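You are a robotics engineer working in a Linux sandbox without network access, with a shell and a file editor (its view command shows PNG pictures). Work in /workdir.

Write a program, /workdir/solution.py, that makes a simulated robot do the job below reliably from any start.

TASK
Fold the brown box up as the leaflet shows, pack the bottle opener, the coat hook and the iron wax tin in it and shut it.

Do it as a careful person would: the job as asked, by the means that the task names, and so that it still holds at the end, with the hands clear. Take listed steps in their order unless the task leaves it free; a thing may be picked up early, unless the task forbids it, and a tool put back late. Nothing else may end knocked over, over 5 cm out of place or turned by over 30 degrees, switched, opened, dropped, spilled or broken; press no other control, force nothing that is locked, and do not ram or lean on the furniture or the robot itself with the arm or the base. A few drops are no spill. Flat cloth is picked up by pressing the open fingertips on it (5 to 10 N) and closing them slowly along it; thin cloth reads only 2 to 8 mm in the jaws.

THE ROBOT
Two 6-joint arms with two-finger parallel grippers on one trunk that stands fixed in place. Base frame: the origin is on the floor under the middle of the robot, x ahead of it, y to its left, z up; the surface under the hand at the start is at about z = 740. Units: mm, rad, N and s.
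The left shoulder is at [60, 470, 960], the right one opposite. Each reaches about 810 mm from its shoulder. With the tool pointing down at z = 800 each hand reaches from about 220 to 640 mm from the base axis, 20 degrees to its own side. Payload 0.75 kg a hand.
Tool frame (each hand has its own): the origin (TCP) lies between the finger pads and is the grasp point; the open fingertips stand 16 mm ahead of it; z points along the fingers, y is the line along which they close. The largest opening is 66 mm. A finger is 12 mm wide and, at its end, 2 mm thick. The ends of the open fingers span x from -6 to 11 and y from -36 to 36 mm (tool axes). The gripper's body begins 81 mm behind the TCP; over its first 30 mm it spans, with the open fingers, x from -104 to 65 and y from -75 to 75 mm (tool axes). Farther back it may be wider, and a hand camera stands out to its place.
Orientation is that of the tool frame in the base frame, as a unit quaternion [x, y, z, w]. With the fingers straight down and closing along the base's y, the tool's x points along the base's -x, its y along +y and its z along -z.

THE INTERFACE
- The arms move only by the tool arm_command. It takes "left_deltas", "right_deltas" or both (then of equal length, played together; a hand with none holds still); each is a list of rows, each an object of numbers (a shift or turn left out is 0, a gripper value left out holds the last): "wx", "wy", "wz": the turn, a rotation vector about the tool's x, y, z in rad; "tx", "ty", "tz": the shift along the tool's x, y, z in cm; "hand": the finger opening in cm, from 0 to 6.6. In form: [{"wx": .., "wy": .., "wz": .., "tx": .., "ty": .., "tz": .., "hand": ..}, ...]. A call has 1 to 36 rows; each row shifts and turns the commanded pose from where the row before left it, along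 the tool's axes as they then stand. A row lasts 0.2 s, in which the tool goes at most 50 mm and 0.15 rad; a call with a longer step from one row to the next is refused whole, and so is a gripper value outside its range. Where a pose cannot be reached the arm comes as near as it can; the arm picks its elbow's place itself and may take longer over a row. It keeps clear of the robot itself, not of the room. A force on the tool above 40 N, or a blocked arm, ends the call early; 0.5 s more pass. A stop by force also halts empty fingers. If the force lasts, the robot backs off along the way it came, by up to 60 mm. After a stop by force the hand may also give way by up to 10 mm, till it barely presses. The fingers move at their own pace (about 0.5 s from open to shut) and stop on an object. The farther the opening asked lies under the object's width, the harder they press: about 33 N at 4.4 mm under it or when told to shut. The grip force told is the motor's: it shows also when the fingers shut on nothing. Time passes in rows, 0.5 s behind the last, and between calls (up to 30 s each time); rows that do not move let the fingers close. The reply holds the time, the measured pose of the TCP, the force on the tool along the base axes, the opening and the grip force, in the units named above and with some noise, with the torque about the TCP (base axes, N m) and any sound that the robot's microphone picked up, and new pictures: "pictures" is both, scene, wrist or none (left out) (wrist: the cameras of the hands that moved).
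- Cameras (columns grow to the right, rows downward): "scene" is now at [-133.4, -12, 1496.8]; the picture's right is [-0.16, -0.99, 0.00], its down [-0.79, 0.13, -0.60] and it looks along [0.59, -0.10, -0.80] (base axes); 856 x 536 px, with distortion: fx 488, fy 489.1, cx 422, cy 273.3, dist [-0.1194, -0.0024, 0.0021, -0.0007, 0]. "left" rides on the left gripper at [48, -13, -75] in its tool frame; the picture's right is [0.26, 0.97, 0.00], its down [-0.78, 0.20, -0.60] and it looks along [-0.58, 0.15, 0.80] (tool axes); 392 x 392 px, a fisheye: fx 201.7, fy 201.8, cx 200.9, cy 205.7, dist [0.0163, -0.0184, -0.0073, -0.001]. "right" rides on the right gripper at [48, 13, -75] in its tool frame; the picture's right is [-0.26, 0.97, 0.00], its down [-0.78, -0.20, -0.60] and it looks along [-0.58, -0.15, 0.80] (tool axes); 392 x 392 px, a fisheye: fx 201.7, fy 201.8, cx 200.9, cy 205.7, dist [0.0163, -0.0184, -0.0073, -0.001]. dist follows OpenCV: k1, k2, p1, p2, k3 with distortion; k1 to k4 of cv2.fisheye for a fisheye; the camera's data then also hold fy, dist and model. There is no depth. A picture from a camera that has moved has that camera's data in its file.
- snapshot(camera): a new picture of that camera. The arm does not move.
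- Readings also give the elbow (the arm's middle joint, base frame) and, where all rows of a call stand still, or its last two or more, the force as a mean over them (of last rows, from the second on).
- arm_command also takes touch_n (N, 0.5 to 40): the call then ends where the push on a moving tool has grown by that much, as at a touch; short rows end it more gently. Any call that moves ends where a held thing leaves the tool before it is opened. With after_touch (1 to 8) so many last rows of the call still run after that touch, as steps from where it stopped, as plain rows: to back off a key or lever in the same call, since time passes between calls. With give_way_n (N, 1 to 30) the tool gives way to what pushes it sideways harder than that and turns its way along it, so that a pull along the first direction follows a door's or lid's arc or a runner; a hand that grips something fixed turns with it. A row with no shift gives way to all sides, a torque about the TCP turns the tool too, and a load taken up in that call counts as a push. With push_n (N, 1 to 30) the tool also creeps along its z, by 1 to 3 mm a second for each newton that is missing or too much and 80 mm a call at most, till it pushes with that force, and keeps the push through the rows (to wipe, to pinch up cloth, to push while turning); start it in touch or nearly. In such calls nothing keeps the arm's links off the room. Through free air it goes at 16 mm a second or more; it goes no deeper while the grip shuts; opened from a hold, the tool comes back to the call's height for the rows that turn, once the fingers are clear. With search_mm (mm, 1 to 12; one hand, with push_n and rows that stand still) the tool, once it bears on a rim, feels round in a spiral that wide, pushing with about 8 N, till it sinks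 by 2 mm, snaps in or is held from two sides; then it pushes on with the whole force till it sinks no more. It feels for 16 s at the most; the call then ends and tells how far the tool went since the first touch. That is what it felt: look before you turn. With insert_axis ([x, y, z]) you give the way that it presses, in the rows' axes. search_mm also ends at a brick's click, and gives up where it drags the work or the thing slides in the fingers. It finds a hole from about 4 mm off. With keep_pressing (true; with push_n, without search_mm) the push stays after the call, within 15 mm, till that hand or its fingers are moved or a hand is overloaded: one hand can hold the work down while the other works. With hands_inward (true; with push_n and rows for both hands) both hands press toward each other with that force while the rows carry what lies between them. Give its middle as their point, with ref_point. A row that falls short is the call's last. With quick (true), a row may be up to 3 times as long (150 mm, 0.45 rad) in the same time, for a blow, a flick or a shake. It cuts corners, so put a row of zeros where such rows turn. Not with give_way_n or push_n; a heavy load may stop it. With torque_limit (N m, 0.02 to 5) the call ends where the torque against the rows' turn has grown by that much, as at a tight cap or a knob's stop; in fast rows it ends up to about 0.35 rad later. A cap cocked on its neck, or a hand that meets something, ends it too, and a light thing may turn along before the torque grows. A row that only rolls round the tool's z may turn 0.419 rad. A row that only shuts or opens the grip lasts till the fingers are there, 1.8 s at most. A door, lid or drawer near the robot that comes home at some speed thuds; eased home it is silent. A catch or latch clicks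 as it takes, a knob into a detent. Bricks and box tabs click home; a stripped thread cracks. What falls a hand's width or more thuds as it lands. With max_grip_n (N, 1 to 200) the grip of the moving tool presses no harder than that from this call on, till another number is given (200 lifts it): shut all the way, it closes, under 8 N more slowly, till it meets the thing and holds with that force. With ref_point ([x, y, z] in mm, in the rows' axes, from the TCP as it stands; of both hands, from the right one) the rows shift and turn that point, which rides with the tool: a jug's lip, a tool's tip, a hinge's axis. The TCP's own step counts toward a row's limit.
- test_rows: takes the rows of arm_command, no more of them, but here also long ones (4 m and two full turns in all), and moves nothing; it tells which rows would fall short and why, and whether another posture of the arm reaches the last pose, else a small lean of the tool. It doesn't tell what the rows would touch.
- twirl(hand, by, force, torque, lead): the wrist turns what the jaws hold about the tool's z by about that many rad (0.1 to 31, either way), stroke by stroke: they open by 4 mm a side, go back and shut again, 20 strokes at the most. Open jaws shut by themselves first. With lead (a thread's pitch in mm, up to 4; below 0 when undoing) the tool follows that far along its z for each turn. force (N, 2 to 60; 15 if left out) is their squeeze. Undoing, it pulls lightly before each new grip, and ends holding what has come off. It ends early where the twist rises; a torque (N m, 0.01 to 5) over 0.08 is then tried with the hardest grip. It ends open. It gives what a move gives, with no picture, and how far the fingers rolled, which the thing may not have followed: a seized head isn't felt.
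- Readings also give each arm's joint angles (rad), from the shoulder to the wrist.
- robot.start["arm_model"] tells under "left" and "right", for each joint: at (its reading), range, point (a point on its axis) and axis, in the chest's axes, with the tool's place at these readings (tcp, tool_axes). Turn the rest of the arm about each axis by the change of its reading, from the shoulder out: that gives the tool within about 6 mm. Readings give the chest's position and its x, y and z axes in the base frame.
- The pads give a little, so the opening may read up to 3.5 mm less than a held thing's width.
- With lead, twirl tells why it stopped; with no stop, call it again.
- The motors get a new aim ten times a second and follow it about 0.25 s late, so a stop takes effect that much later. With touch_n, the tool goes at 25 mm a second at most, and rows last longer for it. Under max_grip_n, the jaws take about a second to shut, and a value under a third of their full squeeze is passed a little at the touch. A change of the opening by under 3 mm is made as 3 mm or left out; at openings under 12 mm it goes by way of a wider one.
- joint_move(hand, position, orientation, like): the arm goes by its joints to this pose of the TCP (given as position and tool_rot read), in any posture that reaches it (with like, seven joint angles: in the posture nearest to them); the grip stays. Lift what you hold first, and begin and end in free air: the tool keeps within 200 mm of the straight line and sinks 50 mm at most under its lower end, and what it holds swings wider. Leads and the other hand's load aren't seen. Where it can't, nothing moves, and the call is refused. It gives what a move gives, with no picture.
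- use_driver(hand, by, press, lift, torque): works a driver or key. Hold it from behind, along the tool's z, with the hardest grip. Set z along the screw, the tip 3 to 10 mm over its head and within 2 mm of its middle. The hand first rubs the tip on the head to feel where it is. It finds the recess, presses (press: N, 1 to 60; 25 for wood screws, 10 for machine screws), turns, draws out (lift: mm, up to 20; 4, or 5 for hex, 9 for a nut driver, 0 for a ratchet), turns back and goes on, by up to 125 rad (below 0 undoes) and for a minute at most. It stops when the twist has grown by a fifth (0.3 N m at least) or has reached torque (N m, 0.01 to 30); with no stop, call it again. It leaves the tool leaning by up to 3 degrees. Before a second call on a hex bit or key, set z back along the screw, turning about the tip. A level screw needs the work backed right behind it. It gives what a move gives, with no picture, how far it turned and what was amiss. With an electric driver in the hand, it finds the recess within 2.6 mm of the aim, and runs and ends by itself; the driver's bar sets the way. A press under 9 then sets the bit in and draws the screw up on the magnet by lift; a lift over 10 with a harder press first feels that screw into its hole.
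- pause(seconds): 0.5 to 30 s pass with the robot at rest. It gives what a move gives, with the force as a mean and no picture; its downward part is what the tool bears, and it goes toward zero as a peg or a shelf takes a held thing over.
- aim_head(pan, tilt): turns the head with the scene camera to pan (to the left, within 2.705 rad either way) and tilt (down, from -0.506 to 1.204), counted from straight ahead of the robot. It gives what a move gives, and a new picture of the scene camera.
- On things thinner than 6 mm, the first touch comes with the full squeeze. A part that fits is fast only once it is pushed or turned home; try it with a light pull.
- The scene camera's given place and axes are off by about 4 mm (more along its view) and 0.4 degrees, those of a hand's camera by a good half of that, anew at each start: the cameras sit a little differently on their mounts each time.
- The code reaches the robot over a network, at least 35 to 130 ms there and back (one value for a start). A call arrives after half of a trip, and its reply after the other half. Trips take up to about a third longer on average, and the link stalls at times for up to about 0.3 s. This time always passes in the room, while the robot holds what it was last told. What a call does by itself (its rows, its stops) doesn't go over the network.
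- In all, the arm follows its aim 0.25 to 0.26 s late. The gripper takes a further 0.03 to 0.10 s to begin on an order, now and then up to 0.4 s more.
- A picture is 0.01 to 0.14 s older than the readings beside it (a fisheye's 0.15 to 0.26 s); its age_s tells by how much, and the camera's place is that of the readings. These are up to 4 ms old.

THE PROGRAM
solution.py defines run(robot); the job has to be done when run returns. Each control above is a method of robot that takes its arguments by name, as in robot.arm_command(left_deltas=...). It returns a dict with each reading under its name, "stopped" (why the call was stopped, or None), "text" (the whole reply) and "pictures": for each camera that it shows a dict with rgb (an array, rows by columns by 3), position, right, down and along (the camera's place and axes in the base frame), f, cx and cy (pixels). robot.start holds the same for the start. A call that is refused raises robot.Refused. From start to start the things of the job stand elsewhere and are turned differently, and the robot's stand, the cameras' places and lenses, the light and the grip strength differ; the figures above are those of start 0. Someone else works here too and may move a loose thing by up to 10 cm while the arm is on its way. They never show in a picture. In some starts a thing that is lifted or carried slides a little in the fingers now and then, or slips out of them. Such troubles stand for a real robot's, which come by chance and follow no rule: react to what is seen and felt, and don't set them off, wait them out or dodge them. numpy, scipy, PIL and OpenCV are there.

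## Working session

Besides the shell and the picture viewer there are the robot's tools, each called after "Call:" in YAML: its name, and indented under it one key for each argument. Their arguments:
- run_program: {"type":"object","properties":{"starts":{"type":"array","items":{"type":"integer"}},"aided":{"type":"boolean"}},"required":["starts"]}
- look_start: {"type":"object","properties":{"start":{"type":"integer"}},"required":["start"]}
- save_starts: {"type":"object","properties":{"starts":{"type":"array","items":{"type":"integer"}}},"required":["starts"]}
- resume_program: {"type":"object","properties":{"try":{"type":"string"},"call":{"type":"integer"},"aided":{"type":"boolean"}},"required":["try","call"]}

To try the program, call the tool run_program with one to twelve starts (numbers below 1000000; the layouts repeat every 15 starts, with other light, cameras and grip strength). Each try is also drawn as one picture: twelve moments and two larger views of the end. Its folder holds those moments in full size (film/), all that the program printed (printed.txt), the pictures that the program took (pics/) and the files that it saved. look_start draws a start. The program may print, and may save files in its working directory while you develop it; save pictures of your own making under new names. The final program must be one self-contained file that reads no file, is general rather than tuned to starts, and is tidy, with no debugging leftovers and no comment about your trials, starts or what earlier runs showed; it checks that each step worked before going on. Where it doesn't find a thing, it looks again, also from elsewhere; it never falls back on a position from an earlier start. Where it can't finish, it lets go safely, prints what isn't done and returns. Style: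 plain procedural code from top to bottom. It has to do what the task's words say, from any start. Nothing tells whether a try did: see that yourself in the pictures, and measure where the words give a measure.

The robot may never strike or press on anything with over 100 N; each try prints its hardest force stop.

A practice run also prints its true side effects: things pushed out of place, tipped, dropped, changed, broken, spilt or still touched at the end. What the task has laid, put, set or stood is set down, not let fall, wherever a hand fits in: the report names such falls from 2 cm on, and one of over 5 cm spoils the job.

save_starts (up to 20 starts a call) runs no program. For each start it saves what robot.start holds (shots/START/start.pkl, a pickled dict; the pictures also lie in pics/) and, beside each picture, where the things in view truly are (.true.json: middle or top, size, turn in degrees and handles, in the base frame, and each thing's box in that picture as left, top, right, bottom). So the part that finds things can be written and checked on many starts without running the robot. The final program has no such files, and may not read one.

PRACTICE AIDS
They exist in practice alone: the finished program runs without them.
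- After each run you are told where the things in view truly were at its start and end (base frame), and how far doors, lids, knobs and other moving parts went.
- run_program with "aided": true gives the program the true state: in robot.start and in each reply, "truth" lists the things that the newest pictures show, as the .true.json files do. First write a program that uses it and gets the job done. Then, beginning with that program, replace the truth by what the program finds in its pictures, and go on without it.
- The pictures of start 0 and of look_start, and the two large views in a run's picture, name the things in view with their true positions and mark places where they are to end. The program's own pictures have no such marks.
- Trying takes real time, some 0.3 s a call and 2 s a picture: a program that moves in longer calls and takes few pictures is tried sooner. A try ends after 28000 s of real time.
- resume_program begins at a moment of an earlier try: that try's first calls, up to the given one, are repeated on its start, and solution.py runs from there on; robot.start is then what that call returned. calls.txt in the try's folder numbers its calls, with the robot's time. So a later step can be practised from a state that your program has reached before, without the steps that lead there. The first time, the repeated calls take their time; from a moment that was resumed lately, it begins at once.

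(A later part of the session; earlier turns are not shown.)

```bash
cd /workdir; ls; wc -l src/*.py dev/*.py
```

```text
__pycache__
dev
pics
runs
shots
solution.py
src
start0
   75 src/a_head.py
  237 src/b_arm.py
   84 src/c_box.py
  151 src/d_see.py
  122 src/e_prep.py
  127 src/f_fold.py
   48 dev/base.py
   13 dev/bear.py
   37 dev/cam.py
   94 dev/dry.py
   28 dev/e1.py
   38 dev/e2.py
   52 dev/fit0.py
   20 dev/fit1.py
   33 dev/fit2.py
   36 dev/fit3.py
    8 dev/fit4.py
   25 dev/fit5.py
   48 dev/fit6.py
   21 dev/geo.py
   21 dev/grip_view.py
   68 dev/harness.py
   35 dev/kin.py
  126 dev/lib.py
   19 dev/mont.py
   25 dev/off.py
   10 dev/plot.py
   16 dev/sysid.py
   26 dev/sysid2.py
   19 dev/t.py
   17 dev/tones.py
    5 dev/x.py
   30 dev/x_sysid.py
 1714 total
```

```bash
cd /workdir; cat src/a_head.py src/b_arm.py src/c_box.py
```

```text
"""Fold the brown mailer box as its leaflet shows, pack the three things in it and shut it.

Lengths are in mm and angles in degrees, but joint angles in rad. The box's frame has its origin on the
table under the middle of the floor; u runs along the front wall, away from the robot, and v toward the lid.
"""
from types import SimpleNamespace

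import cv2
import numpy as np
from scipy.ndimage import map_coordinates
from scipy.spatial.transform import Rotation

TABLE = 740.0
CARD = 3.0
DOWN = np.diag([-1.0, 1.0, -1.0])

job = SimpleNamespace()
box = SimpleNamespace()
left = SimpleNamespace(name="left", side=1)
right = SimpleNamespace(name="right", side=-1)


class Trouble(Exception):
    """A step did not work."""


class Stopped(Trouble):
    """The robot ended a move early."""


# ---------------------------------------------------------------- geometry

def vec(*numbers):
    return np.array(numbers, float)


def spin(axis, rad):
    c, s = np.cos(rad), np.sin(rad)
    i, j = (axis + 1) % 3, (axis + 2) % 3
    turn = np.eye(3)
    turn[i, i] = turn[j, j] = c
    turn[j, i], turn[i, j] = s, -s
    return turn


def about_x(degrees):
    return spin(0, np.radians(degrees))


def about_y(degrees):
    return spin(1, np.radians(degrees))


def about_z(degrees):
    return spin(2, np.radians(degrees))


def turned(degrees):
    """The rotation with this rotation vector."""
    return cv2.Rodrigues(np.radians(np.asarray(degrees, float)))[0]


def turn_between(axes, other):
    """The rotation vector (rad) from one orientation to another, in the first one's axes."""
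    return Rotation.from_matrix(axes.T @ other).as_rotvec()


def blend(axes, other, part):
    return axes @ cv2.Rodrigues(part * turn_between(axes, other))[0]


def leaning(turn, to_x=0.0, to_y=0.0):
    """Fingers down and turned about the vertical, then the hand's top leant toward y and toward x."""
    return about_y(to_x) @ about_x(-to_y) @ about_z(turn) @ DOWN


# ---------------------------------------------------------------- the arms

ELBOW = vec(59.55, 0, 300)
UPPER_ARM, FOREARM, WRIST = np.linalg.norm(ELBOW), 300.0, 200.0
KINK = np.arctan2(ELBOW[0], ELBOW[2])
TOOL_AXES = np.array([[0.0, 0, 1], [0, 1, 0], [-1, 0, 0]])
REACH = 597.0
STIFFNESS = vec(60, 265, 227, 15, 40, 10) * 1000     # N mm / rad
OPEN = 66.0
# An arm's errors: six joint zeros, the shoulder's place and lean, its camera's place and turn.
ERROR_SPREAD = vec(1, 0.8, 0.8, 3, 3, 3, 4, 4, 3, 0.3, 0.3, 1.5, 1.5, 1.5, 0.25, 0.25, 0.25)


def press(newtons):
    return vec(0, 0, -newtons)


def shoulder(arm):
    return vec(60, 470 * arm.side, 960)


def chain(q):
    """From the shoulder: the tool's place and axes, and a point and the axis of each joint."""
    waist = spin(2, q[0])
    upper = waist @ spin(1, q[1])
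    fore = upper @ spin(1, q[2] - np.pi / 2)
    rolled = fore @ spin(0, q[3])
    hand = rolled @ spin(1, q[4]) @ spin(0, q[5])
    elbow = upper @ ELBOW
    wrist = elbow + FOREARM * fore[:, 0]
    points = np.array([np.zeros(3), np.zeros(3), elbow, wrist, wrist, wrist])
    axes = np.array([waist[:, 2], waist[:, 1], waist[:, 1], fore[:, 0], rolled[:, 1], hand[:, 0]])
    return wrist + WRIST * hand[:, 0], hand @ TOOL_AXES, points, axes


def unchain(place, axes):
    """The joint angles for a tool's pose given from the shoulder."""
    wrist = place - WRIST * axes[:, 2]
    span = min(np.linalg.norm(wrist), UPPER_ARM + FOREARM - 0.01)
    waist = np.arctan2(wrist[1], wrist[0])
    elbow = KINK + np.arccos((span ** 2 - UPPER_ARM ** 2 - FOREARM ** 2) / (2 * UPPER_ARM * FOREARM))
    lift = (np.arctan2(np.hypot(wrist[0], wrist[1]), wrist[2]) - KINK
            - np.arccos((span ** 2 + UPPER_ARM ** 2 - FOREARM ** 2) / (2 * UPPER_ARM * span)))
    m = (spin(2, waist) @ spin(1, lift + elbow - np.pi / 2)).T @ axes @ TOOL_AXES.T
    return vec(waist, lift, elbow, np.arctan2(m[1, 0], -m[2, 0]), np.arccos(np.clip(m[0, 0], -1, 1)),
               np.arctan2(m[0, 1], m[0, 2]))


def told_pose(arm, q):
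    """The tool's pose as the robot reckons it."""
    place, axes = chain(q)[:2]
    return place + shoulder(arm), axes


def true_pose(arm, q):
    place, axes = chain(q + np.radians(arm.error[:6]))[:2]
    lean = turned([*arm.error[9:11], 0])
    return shoulder(arm) + arm.error[6:9] + lean @ place, lean @ axes


def joints_for(arm, place, axes):
    """The joint readings at which the tool truly has this pose, or None if the arm cannot take it."""
    lean = turned([*arm.error[9:11], 0])
    place, axes = lean.T @ (place - shoulder(arm) - arm.error[6:9]), lean.T @ axes
    q = unchain(place, axes) - np.radians(arm.error[:6])
    if np.linalg.norm(place - WRIST * axes[:, 2]) > REACH or abs(q[3]) > 2.2 or not 0.12 < q[4] < 2.15 or abs(q[5]) > 2.98:
        return None
    return q


def read_joints(arm):
    axes = Rotation.from_quat(job.reply[arm.name + "_tool_rot"]).as_matrix()
    return unchain(job.reply[arm.name + "_position"] - shoulder(arm), axes)


def read_gap(arm):
    return job.reply[arm.name + "_finger_gap"]


def fingertip(finger, gap):
    """In the tool's frame, the inner edge of a finger's end (finger -1 or 1) or the point between them (0)."""
    return vec(2.5, finger * gap / 2, 16)


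def read_tip(arm, finger):
    place, axes = true_pose(arm, read_joints(arm))
    return place + axes @ fingertip(finger, read_gap(arm))


def tip_drop(axes):
    """How far the lowest corner of a leaning finger's end lies under its middle."""
    return 5.5 * abs(axes[2, 0]) + 2 * abs(axes[2, 1])


def tip_height(arm, q, finger, gap):
    place, axes = true_pose(arm, q)
    return (place + axes @ fingertip(finger, gap))[2] - tip_drop(axes) - TABLE


def home(arm):
    """Take the arm to its resting pose, from which its commanded pose is known."""
    place = vec(330, 400 * arm.side, 1000)
    job.reply = job.robot.joint_move(hand=arm.name, position=place.tolist(), orientation=[0, 1, 0, 0])
    arm.command = place, DOWN
    arm.q = arm.aim = unchain(place - shoulder(arm), DOWN)
    arm.way, arm.trim, arm.push = np.zeros(6), np.zeros(3), np.zeros(3)
    arm.gap = read_gap(arm)


def softness(q, way, push, tip):
    """How far beyond q the joints' command has to lie: for the arm's weight, its friction and the push."""
    place, axes, points, joint_axes = chain(q)
    torque = lambda at, force: np.cross(joint_axes, at - points) @ force
    load = (torque(place - 108 * axes[:, 2], press(1)) + torque(points[3], press(0.56))
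            + torque(points[2], press(0.94)) * vec(0, 1, 0, 0, 0, 0)) / 1000
    sag = vec(0, -1.7, -1.8, 0, 1.7, 0) - vec(0, 21.4, 19.5, 88, 62, 0) * load
    play = vec(5.7, 2.5, 6.3, 2, 1.3, 5) + vec(0, 11.2, 2.9, 0, 0, 0) * np.abs(load)
    return (sag + play * way) / 1000 + torque(place + axes @ tip, push) / STIFFNESS


def rows_to(arm, q, push, tip):
    """Rows that bring the soft joints to q while the tool's point `tip` presses with the force `push`."""
    place, axes = chain(q)[:2]
    aim = unchain(place + arm.trim, axes)
    arm.way = np.clip(arm.way + (aim - arm.aim) / 0.0007, -1, 1)
    arm.q, arm.aim, arm.push = q, aim, push
    begin, end = arm.command, told_pose(arm, aim + softness(aim, arm.way, push, tip))
    count = 1 + int(max(np.linalg.norm(end[0] - begin[0]) / 49, np.linalg.norm(turn_between(begin[1], end[1])) / 0.147))
    rows = []
    for part in np.arange(1, count + 1) / count:
        place, axes = begin[0] + part * (end[0] - begin[0]), blend(begin[1], end[1], part)
        step = *turn_between(arm.command[1], axes), *(arm.command[1].T @ (place - arm.command[0]) / 10)
        rows.append(dict(zip(("wx", "wy", "wz", "tx", "ty", "tz"), map(float, step))))
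        arm.command = place, axes
    return rows


def send(arm, rows, **options):
    for first in range(0, len(rows), 36):
        job.reply = job.robot.arm_command(**{arm.name + "_deltas": rows[first:first + 36]}, **options)
        if "left the tool" in (job.reply["stopped"] or "") and len(rows) - first <= 36:
            # Card slid out from between the fingers. That cut the call short and reset both arms' commands.
            for each in (left, right):
                job.robot.joint_move(hand=each.name, position=each.command[0].tolist(),
                                     orientation=Rotation.from_matrix(each.command[1]).as_quat().tolist())
            job.reply = job.robot.arm_command(**{arm.name + "_deltas": [dict(hand=float(arm.gap) / 10), {}]})
        if job.reply["stopped"] or "measured one" in job.reply["text"] or "out of reach" in job.reply["text"]:
            arm.q = arm.aim = read_joints(arm)
            arm.command, arm.push, arm.trim = told_pose(arm, arm.q), np.zeros(3), np.zeros(3)
            raise Stopped(f"the {arm.name} arm was stopped on its way")


def learn_trim(arm):
    """After a move through free air: make up for a part of what the hand fell short."""
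    short = chain(arm.q)[0] - chain(read_joints(arm))[0]
    arm.trim = arm.trim + 0.4 * np.clip(short, -3, 3)


def move(arm, *stops, finger=0, pace=10.0, **options):
    """Lead a fingertip in straight lines, `pace` mm to the row, through stops that give any of
    its place `at`, the tool's `axes`, the `gap` and the force `push`."""
    place, axes = true_pose(arm, arm.q)
    now = dict(at=place + axes @ fingertip(finger, arm.gap), axes=axes, gap=arm.gap, push=arm.push)
    poses = []
    for stop in stops:
        goal = {**now, **stop}
        count = 1 + int(max(np.linalg.norm(goal["at"] - now["at"]) / pace, abs(goal["gap"] - now["gap"]) / max(pace, 3.01),
                            np.linalg.norm(turn_between(now["axes"], goal["axes"])) / min(0.125, 0.014 * pace)))
        for part in np.arange(1, count + 1) / count:
            at, gap, push = (now[key] + part * (goal[key] - now[key]) for key in ("at", "gap", "push"))
            axes = blend(now["axes"], goal["axes"], part)
            q = joints_for(arm, at - axes @ fingertip(finger, gap), axes)
            if q is None:
                raise Trouble(f"the {arm.name} hand cannot reach {at.round()}")
            poses.append((q, push, gap))
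        now = goal
    rows, sent_gap = [], arm.gap
    for q, push, gap in poses:
        rows += rows_to(arm, q, push, fingertip(finger, gap))
    # The fingers are quicker than the arm, so they get their orders one row later.
    if now["gap"] != arm.gap:
        rows.append({})
    for row, (_, _, gap) in zip(rows[-len(poses):], poses):
        if gap != sent_gap and (min(abs(gap - now["gap"]), abs(gap - sent_gap)) >= 3 or gap == now["gap"]):
            row["hand"], sent_gap = float(gap) / 10, gap
    arm.gap = now["gap"]
    send(arm, rows, **options)


def swing(arm, at, axes, gap=None, finger=0):
    """Go through free air by the joints."""
    gap = arm.gap if gap is None else gap
    begin, end = arm.q, joints_for(arm, at - axes @ fingertip(finger, gap), axes)
    if end is None:
        raise Trouble(f"the {arm.name} hand cannot reach {at.round()}")
    poses = [chain(begin + part * (end - begin))[:2] for part in np.linspace(0, 1, 11)]
    count = 1 + int(10 * max(max(np.linalg.norm(b[0] - a[0]) / 42, np.linalg.norm(turn_between(a[1], b[1])) / 0.135)
                             for a, b in zip(poses, poses[1:])))
    rows = []
    for part in [*np.arange(1, count) / count, 1 - 0.3 / count, 1]:
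        rows += rows_to(arm, begin + part * (end - begin), np.zeros(3), np.zeros(3))
    if gap != arm.gap:
        rows[0]["hand"], arm.gap = float(gap) / 10, gap
    send(arm, rows)
    learn_trim(arm)


def least_lean(arm, poses, least=0):
    """The least lean toward the arm's own side at which it reaches all of poses(lean), each (fingertips' place, axes)."""
    for lean in range(least, 42, 2):
        if all(joints_for(arm, at - axes @ fingertip(0, 0) + vec(3, -5 * arm.side, 0), axes) is not None
               for at, axes in poses(lean * arm.side)):
            return lean * arm.side
    raise Trouble(f"the box is out of the {arm.name} hand's reach")


def rise(arm, by, **stop):
    place, axes = true_pose(arm, arm.q)
    move(arm, dict(at=place + axes @ fingertip(0, 0) - by * axes[:, 2], push=np.zeros(3), **stop), pace=30)


def park(arm):
    swing(arm, vec(330, 400 * arm.side, 984), DOWN, OPEN)



def attempt(stroke, arm, *details):
    """Make a stroke; if the robot stops it, let go and take the hand away."""
    try:
        return stroke(arm, *details)
    except Stopped:
        dev("STOPPED")
        arm.gap = read_gap(arm)
        move(arm, dict(gap=min(arm.gap + 12, OPEN)))
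        rise(arm, 100)
        home(arm)

# ---------------------------------------------------------------- the box

HALF_LENGTH, HALF_WIDTH, WALL = 91.5, 76.6, 49.0
EAR_CREASE, WING_CREASE = 73.3, 87.0
LID_CREASE, FLAP_CREASE, TOP_CREASE, INNER_CREASE = 125.5, 268.5, -125.6, -132.4
SIDE_END, INNER_END, WING_END, FLAP_END = 140.0, -177.7, 126.8, 307.7


def make_panels():
    """For each panel: its parent, a point on its crease and the way across it, and its outline on the flat blank."""
    def both_halves(points):
        return points + [(-u, v) for u, v in points[::-1]]

    panels = {
        "floor": (None, None, None, both_halves([(HALF_LENGTH, -HALF_WIDTH), (HALF_LENGTH, HALF_WIDTH)])),
        "front": ("floor", (0, -HALF_WIDTH), (0, -1), both_halves([(HALF_LENGTH, TOP_CREASE), (HALF_LENGTH, -HALF_WIDTH)])),
        "top": ("front", (0, TOP_CREASE), (0, -1), both_halves([(88, INNER_CREASE), (88, TOP_CREASE)])),
        "inner": ("top", (0, INNER_CREASE), (0, -1),
                  both_halves([(31.5, INNER_END), (33, -180.5), (67, -180.5), (68.5, INNER_END), (86, INNER_END), (88, INNER_CREASE)])),
        "back": ("floor", (0, HALF_WIDTH), (0, 1), both_halves([(HALF_LENGTH, HALF_WIDTH), (HALF_LENGTH, LID_CREASE)])),
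        "lid": ("back", (0, LID_CREASE), (0, 1), both_halves([(WING_CREASE, LID_CREASE), (WING_CREASE, FLAP_CREASE)])),
        "flap": ("lid", (0, FLAP_CREASE), (0, 1), both_halves([(81, FLAP_CREASE), (70, FLAP_END)])),
    }
    for name, s in (("near", -1), ("far", 1)):
        side = [(HALF_LENGTH, -EAR_CREASE), (SIDE_END, -EAR_CREASE), (SIDE_END, EAR_CREASE), (HALF_LENGTH, EAR_CREASE)]
        ear = [(94.7, EAR_CREASE), (137.8, EAR_CREASE), (137.8, 110.5), (127.3, 130.3), (94.7, 130.3)]
        wing = [(WING_CREASE, 130), (105, 141.7), (118, 158.5), (WING_END, 177), (WING_END, 246.7), (WING_CREASE, 260)]
        panels[name] = "floor", (s * HALF_LENGTH, 0), (s, 0), [(s * u, v) for u, v in side]
        panels[name + " wing"] = "lid", (s * WING_CREASE, 0), (s, 0), [(s * u, v) for u, v in wing]
        for end, t in (("front", -1), ("back", 1)):
            panels[f"{name} {end} ear"] = name, (0, t * EAR_CREASE), (0, t), [(s * u, t * v) for u, v in ear]
    return panels


def make_rims():
    """Points along the panels' outlines: the panel's number, the point, the way along, and whether it is a corner."""
    rows = []
    for number, (*_, outline) in enumerate(PANELS.values()):
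        corners = np.array(outline, float)
        for a, b in zip(corners, np.roll(corners, -1, 0)):
            length = np.linalg.norm(b - a)
            for s in [0, *np.linspace(3, length - 3, max(0, int(length / 4) - 1))]:
                rows.append((number, *(a + (b - a) * s / length), *((b - a) / length), s == 0))
    rows = np.array(rows)
    return rows[:, 0].astype(int), rows[:, 1:3], rows[:, 3:5], rows[:, 5] > 0


PANELS = make_panels()
NUMBER = {name: number for number, name in enumerate(PANELS)}
RIM_PANEL, RIM_POINT, RIM_WAY, RIM_CORNER = make_rims()


def panel_frames(folds):
    """Axes and origins that take the flat blank's points to where its panels stand."""
    axes, origins = [about_z(box.pose[2])], [vec(box.pose[0], box.pose[1], TABLE)]
    for (parent, crease, across, _), fold in zip(list(PANELS.values())[1:], folds[1:]):
        pivot, turn = vec(*crease, CARD / 2), turned(fold * vec(across[1], -across[0], 0))
        origins.append(origins[NUMBER[parent]] + axes[NUMBER[parent]] @ (pivot - turn @ pivot))
        axes.append(axes[NUMBER[parent]] @ turn)
    return np.array(axes), np.array(origins)


def rim_points():
    """The outlines' points on the card's outer and inner face, and their ways, in the base frame."""
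    axes, origins = panel_frames(box.folds)
    axes = axes[RIM_PANEL]
    outer = origins[RIM_PANEL] + np.einsum("nij,nj->ni", axes[:, :, :2], RIM_POINT)
    return np.stack([outer, outer + CARD * axes[:, :, 2]]), np.einsum("nij,nj->ni", axes[:, :, :2], RIM_WAY)


def on_box(u, v, z):
    return vec(box.pose[0], box.pose[1], TABLE) + about_z(box.pose[2]) @ vec(u, v, z)


def box_axes(turn, to_u=0.0, to_v=0.0):
    return about_z(box.pose[2]) @ leaning(turn, to_u, to_v)



def on_panel(name, u, v, off, folds):
    """Where a point of the flat blank lies, `off` mm off the card's outer face, with these creases folded anew."""
    axes, origins = panel_frames([folds.get(panel, fold) for panel, fold in zip(PANELS, box.folds)])
    return origins[NUMBER[name]] + axes[NUMBER[name]] @ vec(u, v, -off)
```

```bash
cd /workdir; cat src/d_see.py src/e_prep.py src/f_fold.py
```

```text
# ---------------------------------------------------------------- seeing

SCENE_SPREAD = vec(5, 5, 8, 0.5, 0.5, 0.5)


def make_view(picture, arm=None):
    """A picture with its camera, and maps of where it shows card and where the blue table."""
    smooth = cv2.GaussianBlur(picture["rgb"].astype(np.float32), (0, 0), 0.6)
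    tone = (smooth[..., 0] - smooth[..., 2]) / (smooth[..., 0] + smooth[..., 2] + 20)
    bright = smooth.mean(2)
    return SimpleNamespace(
        arm=arm, q=read_joints(arm) if arm else None, rgb=smooth, tone=tone, bright=bright, card=(tone > 0.06) & (bright > 50),
        table=tone < -0.06 + 0.085 * np.clip((bright - 70) / 70, 0, 1),
        place=np.array(picture["position"], float), axes=np.array([picture[k] for k in ("right", "down", "along")], float).T,
        focal=vec(picture["f"], picture["fy"]), middle=vec(picture["cx"], picture["cy"]), lens=picture["dist"])


def look(*arms):
    """Views from the head and from these hands, once they are at rest."""
    job.reply = job.robot.pause(seconds=0.5)
    return [make_view(job.robot.snapshot(camera=name)["pictures"][name], arm)
            for name, arm in [("scene", None)] + [(arm.name, arm) for arm in arms]]


def camera(view):
    """Where the view's camera truly was."""
    place, axes, error = view.place, view.axes, job.scene_error
    if view.arm:
        (told_place, told_axes), (tool_place, tool_axes) = told_pose(view.arm, view.q), true_pose(view.arm, view.q)
        turn = tool_axes @ told_axes.T
        place, axes, error = tool_place + turn @ (place - told_place), turn @ axes, view.arm.error[11:]
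    return place + axes @ error[:3], axes @ turned(error[3:])


def project(view, points):
    place, axes = camera(view)
    local, k = (points - place) @ axes, view.lens
    if view.arm:
        radius = np.linalg.norm(local[..., :2], axis=-1, keepdims=True) + 1e-9
        angle = np.minimum(np.arctan2(radius, local[..., 2:]), 1.3)
        flat = local[..., :2] / radius * angle * np.polyval([k[3], k[2], k[1], k[0], 1], angle ** 2)
    else:
        x, y = local[..., 0] / local[..., 2], local[..., 1] / local[..., 2]
        r2 = np.minimum(x * x + y * y, 2.0)
        gain = np.polyval([k[4], k[1], k[0], 1], r2)
        flat = np.stack([x * gain + 2 * k[2] * x * y + k[3] * (r2 + 2 * x * x),
                         y * gain + 2 * k[3] * x * y + k[2] * (r2 + 2 * y * y)], -1)
    return flat * view.focal + view.middle


def sample(image, pixels, order=0):
    return map_coordinates(image.astype(np.float32, copy=False), [pixels[..., 1], pixels[..., 0]], order=order)


def silhouette(view, pixels):
    """The part of the picture that the box should cover, from its outlines' pixels."""
    mask = np.zeros(view.tone.shape, np.uint8)
    for number in range(len(PANELS)):
        outer, inner = np.round(16 * pixels[:, RIM_PANEL == number]).astype(np.int32)
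        for face in (outer, inner, (outer + inner) // 2):
            cv2.fillPoly(mask, [face.copy()], 1, shift=4)
    return mask


def match_rims(view, reach):
    """Where the box's silhouette meets the table, within `reach` pixels of where it should:
    the outline's points (face and number), the pixels found and the ways out of the box."""
    points, ways = rim_points()
    pixels = project(view, points)
    along = project(view, points[0] + ways) - pixels[0]
    out = along[:, ::-1] * vec(1, -1) / (np.linalg.norm(along, axis=1, keepdims=True) + 1e-9)
    mask, middle = silhouette(view, pixels), pixels.mean(0)
    clear = 2.5 + np.abs(((pixels[1] - middle) * out).sum(1, keepdims=True))
    ahead, behind = sample(mask, middle + clear * out), sample(mask, middle - clear * out)
    number = np.nonzero((ahead != behind) & ~RIM_CORNER & (np.linalg.norm(along, axis=1) > 0.15))[0]
    out = (out * (behind - ahead)[:, None])[number]
    face = (((pixels[1] - pixels[0])[number] * out).sum(1) > 0).astype(int)
    steps = np.arange(-reach - 3, reach + 3.1, 0.5)
    line = pixels[face, number][:, None] + steps[:, None] * out[:, None]
    tone = sample(view.tone, line, 1)
    fall, steps = tone[:, 4:-6] - tone[:, 6:-4], steps[5:-5]
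    edge = (tone[:, :-10] > 0.05) & (tone[:, :-10] - tone[:, 10:] > 0.09) & (sample(view.table, line[:, 10:]) > 0)
    best = np.argmax(edge * fall * (1 - 0.5 * np.abs(steps) / (reach + 1)), 1)
    rows = np.nonzero((best > 0) & (best < len(steps) - 1))[0]
    before, peak, after = (fall[rows, best[rows] + k] for k in (-1, 0, 1))
    shift = steps[best[rows]] + 0.5 * np.clip(0.5 * (before - after) / np.minimum(before - 2 * peak + after, -1e-6), -1, 1)
    return (face[rows], number[rows]), pixels[face, number][rows] + shift[:, None] * out[rows], out[rows]


def fit(views, unknowns, reaches, touches=()):
    """Adjust the unknowns, each (array, index, spread), till the box's silhouette fits the views and the
    touches, each (arm, joints, finger, gap), lie on the card. Gives the number of outline points that fit."""
    spread = vec(*(unknown[2] for unknown in unknowns))
    change = np.zeros(len(unknowns))

    def misses():
        points = rim_points()[0]
        return np.concatenate([[tip_height(*touch) - CARD for touch in touches]] +
                              [((project(view, points[which]) - found) * out).sum(1)
                               for view, (which, found, out) in zip(views, matches)])

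    for reach in reaches:
        matches = [match_rims(view, reach) for view in views]
        miss, slopes = misses(), []
        for array, index, _ in unknowns:
            array[index] += 0.01
            slopes.append((misses() - miss) / 0.01)
            array[index] -= 0.01
        slopes, step, scale = np.array(slopes), np.zeros(len(unknowns)), 0.2 + 0.15 * reach
        for _ in range(4):
            weight = 1 / (scale ** 2 + (miss + step @ slopes) ** 2) / 6
            weight[:len(touches)] = 8
            weighted = slopes * weight
            step = -np.linalg.solve(weighted @ slopes.T + np.diag(spread ** -2), weighted @ miss + change / spread ** 2)
        change += step
        for (array, index, _), by in zip(unknowns, step):
            array[index] += by
    return int((np.abs(misses()) < 0.8).sum())


def unknown(array, spreads):
    return [(array, index, spread) for index, spread in enumerate(spreads)]


def from_above(view, image, step, height=TABLE):
    """The picture laid on a level plane, with rows along x and columns along y, and each cell's place."""
    x, y = np.meshgrid(np.arange(60, 820, step), np.arange(-560, 700, step), indexing="ij")
    places = np.stack([x, y, np.full(x.shape, height)], -1)
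    return sample(image, project(view, places), 1), places


def find_blank(view):
    """Lay the flat blank's shape on the scene picture, and give the share of it that shows card."""
    step, size = 4.0, 81
    likeness, places = from_above(view, view.card.astype(np.float32) - view.table, step, TABLE + CARD)
    likeness = cv2.copyMakeBorder(likeness, size, size, size, size, cv2.BORDER_CONSTANT)
    best = -np.inf
    for turn in range(-90, 91, 3):
        shape = np.zeros((2 * size + 1, 2 * size + 1), np.uint8)
        for *_, outline in PANELS.values():
            corners = np.array(outline) @ about_z(turn)[:2, :2].T / step + size
            cv2.fillPoly(shape, [np.round(corners[:, ::-1]).astype(np.int32, order="C")], 1)
        margin = cv2.dilate(shape, np.ones((9, 9), np.uint8)) - shape
        score = cv2.matchTemplate(likeness, shape.astype(np.float32) - margin, cv2.TM_CCORR) / (shape.sum() + margin.sum())
        cell = np.unravel_index(score.argmax(), score.shape)
        if score[cell] > best:
            best, box.pose = score[cell], vec(*places[cell][:2], turn)
    fit([view], unknown(box.pose, (10, 10, 5)), (8, 5, 4))
    return best


# ---------------------------------------------------------------- getting ready

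# Poses over the blank for the left hand (mirrored for the right): x, y, height, turn, lean toward x and y.
SURVEY = [(340, 160, 120, 80, 0, 8), (400, 110, 100, 20, -18, 20), (330, 40, 80, -40, 15, 10), (400, 200, 90, -90, 12, -10),
          (390, 60, 120, -140, -15, 26), (350, 130, 70, -190, 0, 0), (420, 150, 60, -100, -25, 6)]


def touch_card(arm, at, axes, finger):
    """Feel for the card with one fingertip."""
    swing(arm, at + vec(0, 0, 40), axes, OPEN, finger)
    move(arm, dict(at=at + vec(0, 0, 12)), finger=finger)
    learn_trim(arm)
    for height in range(8, -14, -2):
        move(arm, dict(at=at + vec(0, 0, height)), finger=finger, pace=1.5)
        if read_tip(arm, finger)[2] - at[2] - height > 3:
            touch = arm, read_joints(arm), finger, read_gap(arm)
            rise(arm, 50)
            return touch
    raise Trouble(f"the {arm.name} hand does not feel the blank")


def survey(arm):
    """Learn where the hand truly is, from its camera's views of the flat blank and a touch."""
    views = look()
    for x, y, height, turn, to_x, to_y in SURVEY:
        at = vec(x, y if arm is left else 90 - 0.7 * y, TABLE + height)
        pose = lambda lean: [(at, leaning(turn * arm.side, to_x, lean))]
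        swing(arm, *pose(least_lean(arm, pose, to_y))[0], OPEN)
        job.reply = job.robot.pause(seconds=0.5)
        views.append(make_view(job.robot.snapshot(camera=arm.name)["pictures"][arm.name], arm))
    rise(arm, 40)
    unknowns = unknown(arm.error, ERROR_SPREAD)
    if arm is left:
        unknowns += unknown(box.pose, (10, 10, 3)) + unknown(job.scene_error, SCENE_SPREAD)
    before = [array[index] for array, index, _ in unknowns]
    fit(views, unknowns, (30, 30, 22, 15, 10, 6, 4, 3, 2))
    at = on_box(-50, 50 * arm.side, CARD)
    pose = lambda lean: [(at, box_axes(-90 * arm.side, 8, lean))]
    touch = touch_card(arm, *pose(least_lean(arm, pose))[0], arm.side)
    dev("touch", tip_height(*touch), arm.error, box.pose)
    count = fit(views, unknowns, (4, 3, 2, 2), [touch])
    dev("touch", tip_height(*touch), arm.error, box.pose, count)
    keep("survey_" + arm.name, (views, touch))
    park(arm)


def scan_fold(views, name, angles):
    """Take the angle of a crease at which the box's silhouette covers the most card and the least table."""
    scores = []
    for angle in angles:
        box.folds[NUMBER[name]] = angle
        points = rim_points()[0]
        masks = [silhouette(view, project(view, points)) > 0 for view in views]
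        scores.append(sum(view.card[mask].sum() - view.table[mask].sum() for view, mask in zip(views, masks)))
    box.folds[NUMBER[name]] = angles[np.argmax(scores)]


def relocate(*arms, folds=(), reaches=(14, 9, 6, 4, 3, 2)):
    """Measure anew where the box stands and how far the named creases are folded."""
    views = look(*arms)
    count = fit(views, unknown(box.pose, (10, 10, 5)), reaches)
    if folds:
        for name in folds:
            scan_fold(views, name, np.arange(0, 121, 4))
        count = fit(views, unknown(box.pose, (5, 5, 3)) + [(box.folds, NUMBER[name], 5) for name in folds], (5, 4, 3, 2))
    dev("seen", count, box.pose, *(f"{name}:{box.folds[NUMBER[name]]:.1f}" for name in folds))
    keep("seen", (views, box.pose, box.folds))
    return views


def hold_down(arm, u, v, turn, least, force=18, poses=()):
    """Press the fingertips on card that lies flat, and drag it through these poses of the box."""
    way = [vec(x, y, TABLE) + about_z(yaw) @ vec(u, v, CARD) for x, y, yaw in (box.pose, *poses)]
    axes = leaning(turn, 0, least_lean(arm, lambda lean: [(at, leaning(turn, 0, lean)) for at in way], least))
    way = [at + vec(0, 0, tip_drop(axes)) for at in way]
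    swing(arm, way[0] + vec(0, 0, 90), axes, 4.0)
    move(arm, dict(at=way[0] + vec(0, 0, 12)), pace=20)
    learn_trim(arm)
    move(arm, dict(at=way[0]), dict(push=press(force)), pace=4)
    if poses:
        move(arm, *(dict(at=at) for at in way[1:]), pace=7)
        lag = (way[-1] - read_tip(arm, 0)) * vec(1, 1, 0)
        move(arm, dict(at=way[-1] + lag * 0.8), pace=5)
        box.pose = vec(*poses[-1])


def let_up(arm):
    move(arm, dict(at=read_tip(arm, 0) + vec(0, 0, 4), push=press(0)))
    rise(arm, 90)


def slide_box(arm, *places):
    hold_down(arm, 0, 0, -90 * arm.side, 0, 10, [(x, y, box.pose[2]) for x, y in places])
    let_up(arm)


def square_box():
    """Turn the blank about its front wall, which the right hand holds, till it lies square to the robot."""
    pivot = on_box(0, -105, 0)
    poses = [(*(pivot + about_z(yaw) @ vec(0, 105, 0))[:2], yaw) for yaw in np.linspace(box.pose[2], 0, 6)[1:]]
    park(left)
    hold_down(right, 0, -105, -90, 10, 10)
    hold_down(left, 0, 190, 90, 0, 12, poses)
    let_up(left)
    let_up(right)
    park(right)

def carry_box(x, y):
    """Take the box by its near side, and slide it till it stands square at this place."""
    def grip(fold):
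        return dict(at=on_panel("near", -HALF_LENGTH - 26, 0, -CARD / 2, dict(near=fold)), axes=box_axes(-90))

    begin = grip(fold_of("near"))
    swing(left, begin["at"] + vec(0, 0, 75), begin["axes"], 30.0)
    move(left, begin, pace=20)
    learn_trim(left)
    move(left, dict(gap=0.0), max_grip_n=15)
    box.pose = vec(x, y, 0)
    move(left, grip(90), pace=12)
    move(left, dict(gap=24.0))
    rise(left, 75)


# ---------------------------------------------------------------- folding

def fold_of(name):
    return box.folds[NUMBER[name]]


def curl(arm, name, along, inset, stage):
    """Pin the flat card `inset` mm inside a crease with one finger, take the edge beyond the crease with the
    other one and roll the hand: stage 0 lifts a flat panel, 1 bends it further, 2 squeezes it right over."""
    _, crease, (du, dv), _ = PANELS[name]
    pin, turn, roll = -(du + dv), -90 * abs(du), (44, 46, 43)[stage]
    at = on_box(crease[0] - inset * du + along * abs(dv), crease[1] - inset * dv + along * abs(du), CARD)

    inward = about_z(box.pose[2]) @ vec(-du, -dv, 0) * 2

    def rolled(angle, lean):
        return turned(about_z(box.pose[2]) @ vec(dv, -du, 0) * angle) @ box_axes(turn, -abs(lean * dv), lean * abs(du))

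    lean = least_lean(arm, lambda lean: [(at - rolled(angle, lean) @ vec(0, 33 * pin, 0), rolled(angle, lean)) for angle in (-7.5, roll)])
    at[2] += 5.5 * np.sin(np.radians(abs(lean)))
    swing(arm, at + vec(0, 0, 85) - 3 * inward, rolled(5, lean), OPEN, pin)
    move(arm, dict(at=at + vec(0, 0, 8) - 3 * inward, axes=rolled(-2.5, lean)), finger=pin, pace=20)
    learn_trim(arm)
    move(arm, dict(at=at + vec(0, 0, 4)), finger=pin, pace=4)
    move(arm, dict(at=at), dict(push=press(17)), finger=pin, pace=4)
    if stage == 0:
        # Roll the outer finger down onto the table, then back till it has just left it.
        angle, lowest = -2.5, np.inf
        while angle > -7 and read_tip(arm, -pin)[2] < lowest - 0.45:
            angle, lowest = angle - 1, read_tip(arm, -pin)[2]
            move(arm, dict(at=at, axes=rolled(angle, lean)), finger=pin)
        while angle < 0 and read_tip(arm, -pin)[2] < lowest + 0.25:
            angle, lowest = angle + 0.5, min(lowest, read_tip(arm, -pin)[2])
            move(arm, dict(at=at, axes=rolled(angle, lean)), finger=pin)
        dev("level", angle, read_tip(arm, -pin)[2] - lowest)
    move(arm, dict(push=press(17) + inward), finger=pin)
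    send(arm, [dict(hand=(inset + 18) / 10), {}, {}], max_grip_n=(9, 6, 6)[stage])
    for angle in (10, 20, 30, roll) if stage == 0 else (roll / 2, roll):
        arm.gap = read_gap(arm)
        move(arm, dict(at=at, axes=rolled(angle, lean)), finger=pin, pace=(2.5, 3, 4)[stage])
        if stage == 0 and read_gap(arm) < inset + 26:
            break
    while stage == 2 and read_gap(arm) > 10.5:
        before = arm.gap = read_gap(arm)
        move(arm, dict(at=at, gap=max(before - 9, 7.5)), finger=pin, max_grip_n=10)
        if read_gap(arm) > before - 2:
            break
    job.reply = job.robot.pause(seconds=(1, 4, 8)[stage])
    dev("held")
    gap = arm.gap = read_gap(arm)
    move(arm, dict(at=at, push=press(7)), dict(gap=OPEN), dict(axes=rolled(roll / 2, lean), at=at + vec(0, 0, 8), push=press(0)), finger=pin, pace=7)
    rise(arm, 90)
    return gap


def fold_over(name, along, length, goal):
    """Curl a panel in strokes till it stays folded by `goal` degrees."""
    for _ in range(9):
        fold = fold_of(name)
        if fold >= goal:
            return
        inset = min(60 - length * np.cos(np.radians(max(fold - 6, 0))), 22)
        attempt(curl, left, name, along, inset, int(fold > 5) + int(fold > 24))
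        relocate(left, folds=[name])
    raise Trouble(f"the {name} panel does not stay folded")


def fold_ear(arm, s, t):
    """Take an ear between the fingers, turn it in far beyond square and let it set."""
    side = "far" if s > 0 else "near"
    name = f"{side} {'back' if t > 0 else 'front'} ear"
    first = {(1, 1): -90, (-1, 1): 90, (1, -1): 90, (-1, -1): -90}[s, t]

    def pose(angle, tilt, lean):
        at = on_panel(name, s * (HALF_LENGTH + 28), t * (EAR_CREASE + 40), -CARD / 2, {name: angle, side: tilt})
        return at, box_axes(first + s * t * angle, 0, lean)

    def reached(angle, tilt):
        return dict(zip(("at", "axes"), pose(angle, tilt, least_lean(arm, lambda lean: [pose(angle, tilt, lean)]))))

    begin = reached(fold_of(name), fold_of(side))
    way = [reached(angle, 87) for angle in np.linspace(fold_of(name), 118, 9)]
    swing(arm, begin["at"] - 60 * begin["axes"][:, 2], begin["axes"], 30.0)
    move(arm, begin, pace=20)
    learn_trim(arm)
    move(arm, dict(gap=7.0), max_grip_n=10)
    move(arm, *way, pace=9)
    job.reply = job.robot.pause(seconds=8)
    dev("held")
    move(arm, *way[:-5:-1], pace=9)
    move(arm, dict(gap=20.0))
    rise(arm, 60)
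    box.folds[NUMBER[name]] = 70


def reach_in(arm, at, axes, gap, finger, back):
    """Bring a fingertip down beside its place, `back` mm (box axes) from it, and then to it."""
    before = at + about_z(box.pose[2]) @ vec(*back)
    swing(arm, before + vec(0, 0, 85), axes, gap, finger)
    move(arm, dict(at=before + vec(0, 0, 8)), finger=finger, pace=20)
    learn_trim(arm)
    move(arm, dict(at=before), dict(at=at), finger=finger, pace=4)


def lock_front(arm):
    """Push the front wall upright with one finger, roll the inner wall over the ears with the other and squeeze them together."""
    lean = least_lean(arm, lambda lean: [(on_box(0, 12 - HALF_WIDTH, 15), box_axes(0, lean, 0))])
    angles = (14, 30, 45, 58, 72, 86)
    pushes = [on_panel("front", 0, -HALF_WIDTH - 40, 0, dict(front=angle)) for angle in angles]
    reach_in(arm, pushes[0], box_axes(0, 0, -45), OPEN, -1, (0, -34, 0))
    for at, angle in zip(pushes[1:], angles[1:]):
        move(arm, dict(at=at, push=2.2 * box_axes(0, 0, angle)[:, 2] * vec(-1, -1, -1)), finger=-1, pace=5)
    # The inner finger's way round the inner crease, as (v, height), the height of the outer one and the press.
    for v, height, outer, force in ((-42, 78, 41, 0), (-42, 62, 39, 1), (-42, 50, 26, 4), (-43, 41, 18, 5), (-47, 32, 15, 5), (-53, 22, 13, 3),
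                                    (-60, 16, 13, 0), (-67, 15, 13, 0)):
        span = vec(v + HALF_WIDTH + 2.5, height - outer)
        roll = np.degrees(np.arctan2(span[1], span[0]))
        move(arm, dict(at=on_box(0, -HALF_WIDTH - 2.5, outer), axes=box_axes(0, lean * (1 - roll / 45), -roll), gap=np.linalg.norm(span),
                       push=press(force) + about_z(box.pose[2]) @ vec(0, 1.5, 0) * (force > 0)), finger=-1, pace=4, max_grip_n=20)
    move(arm, dict(gap=4), max_grip_n=40)
    job.reply = job.robot.pause(seconds=2)
    dev("held")
    arm.gap = read_gap(arm)
    move(arm, dict(gap=min(arm.gap + 18, OPEN)))
    rise(arm, 80)
```

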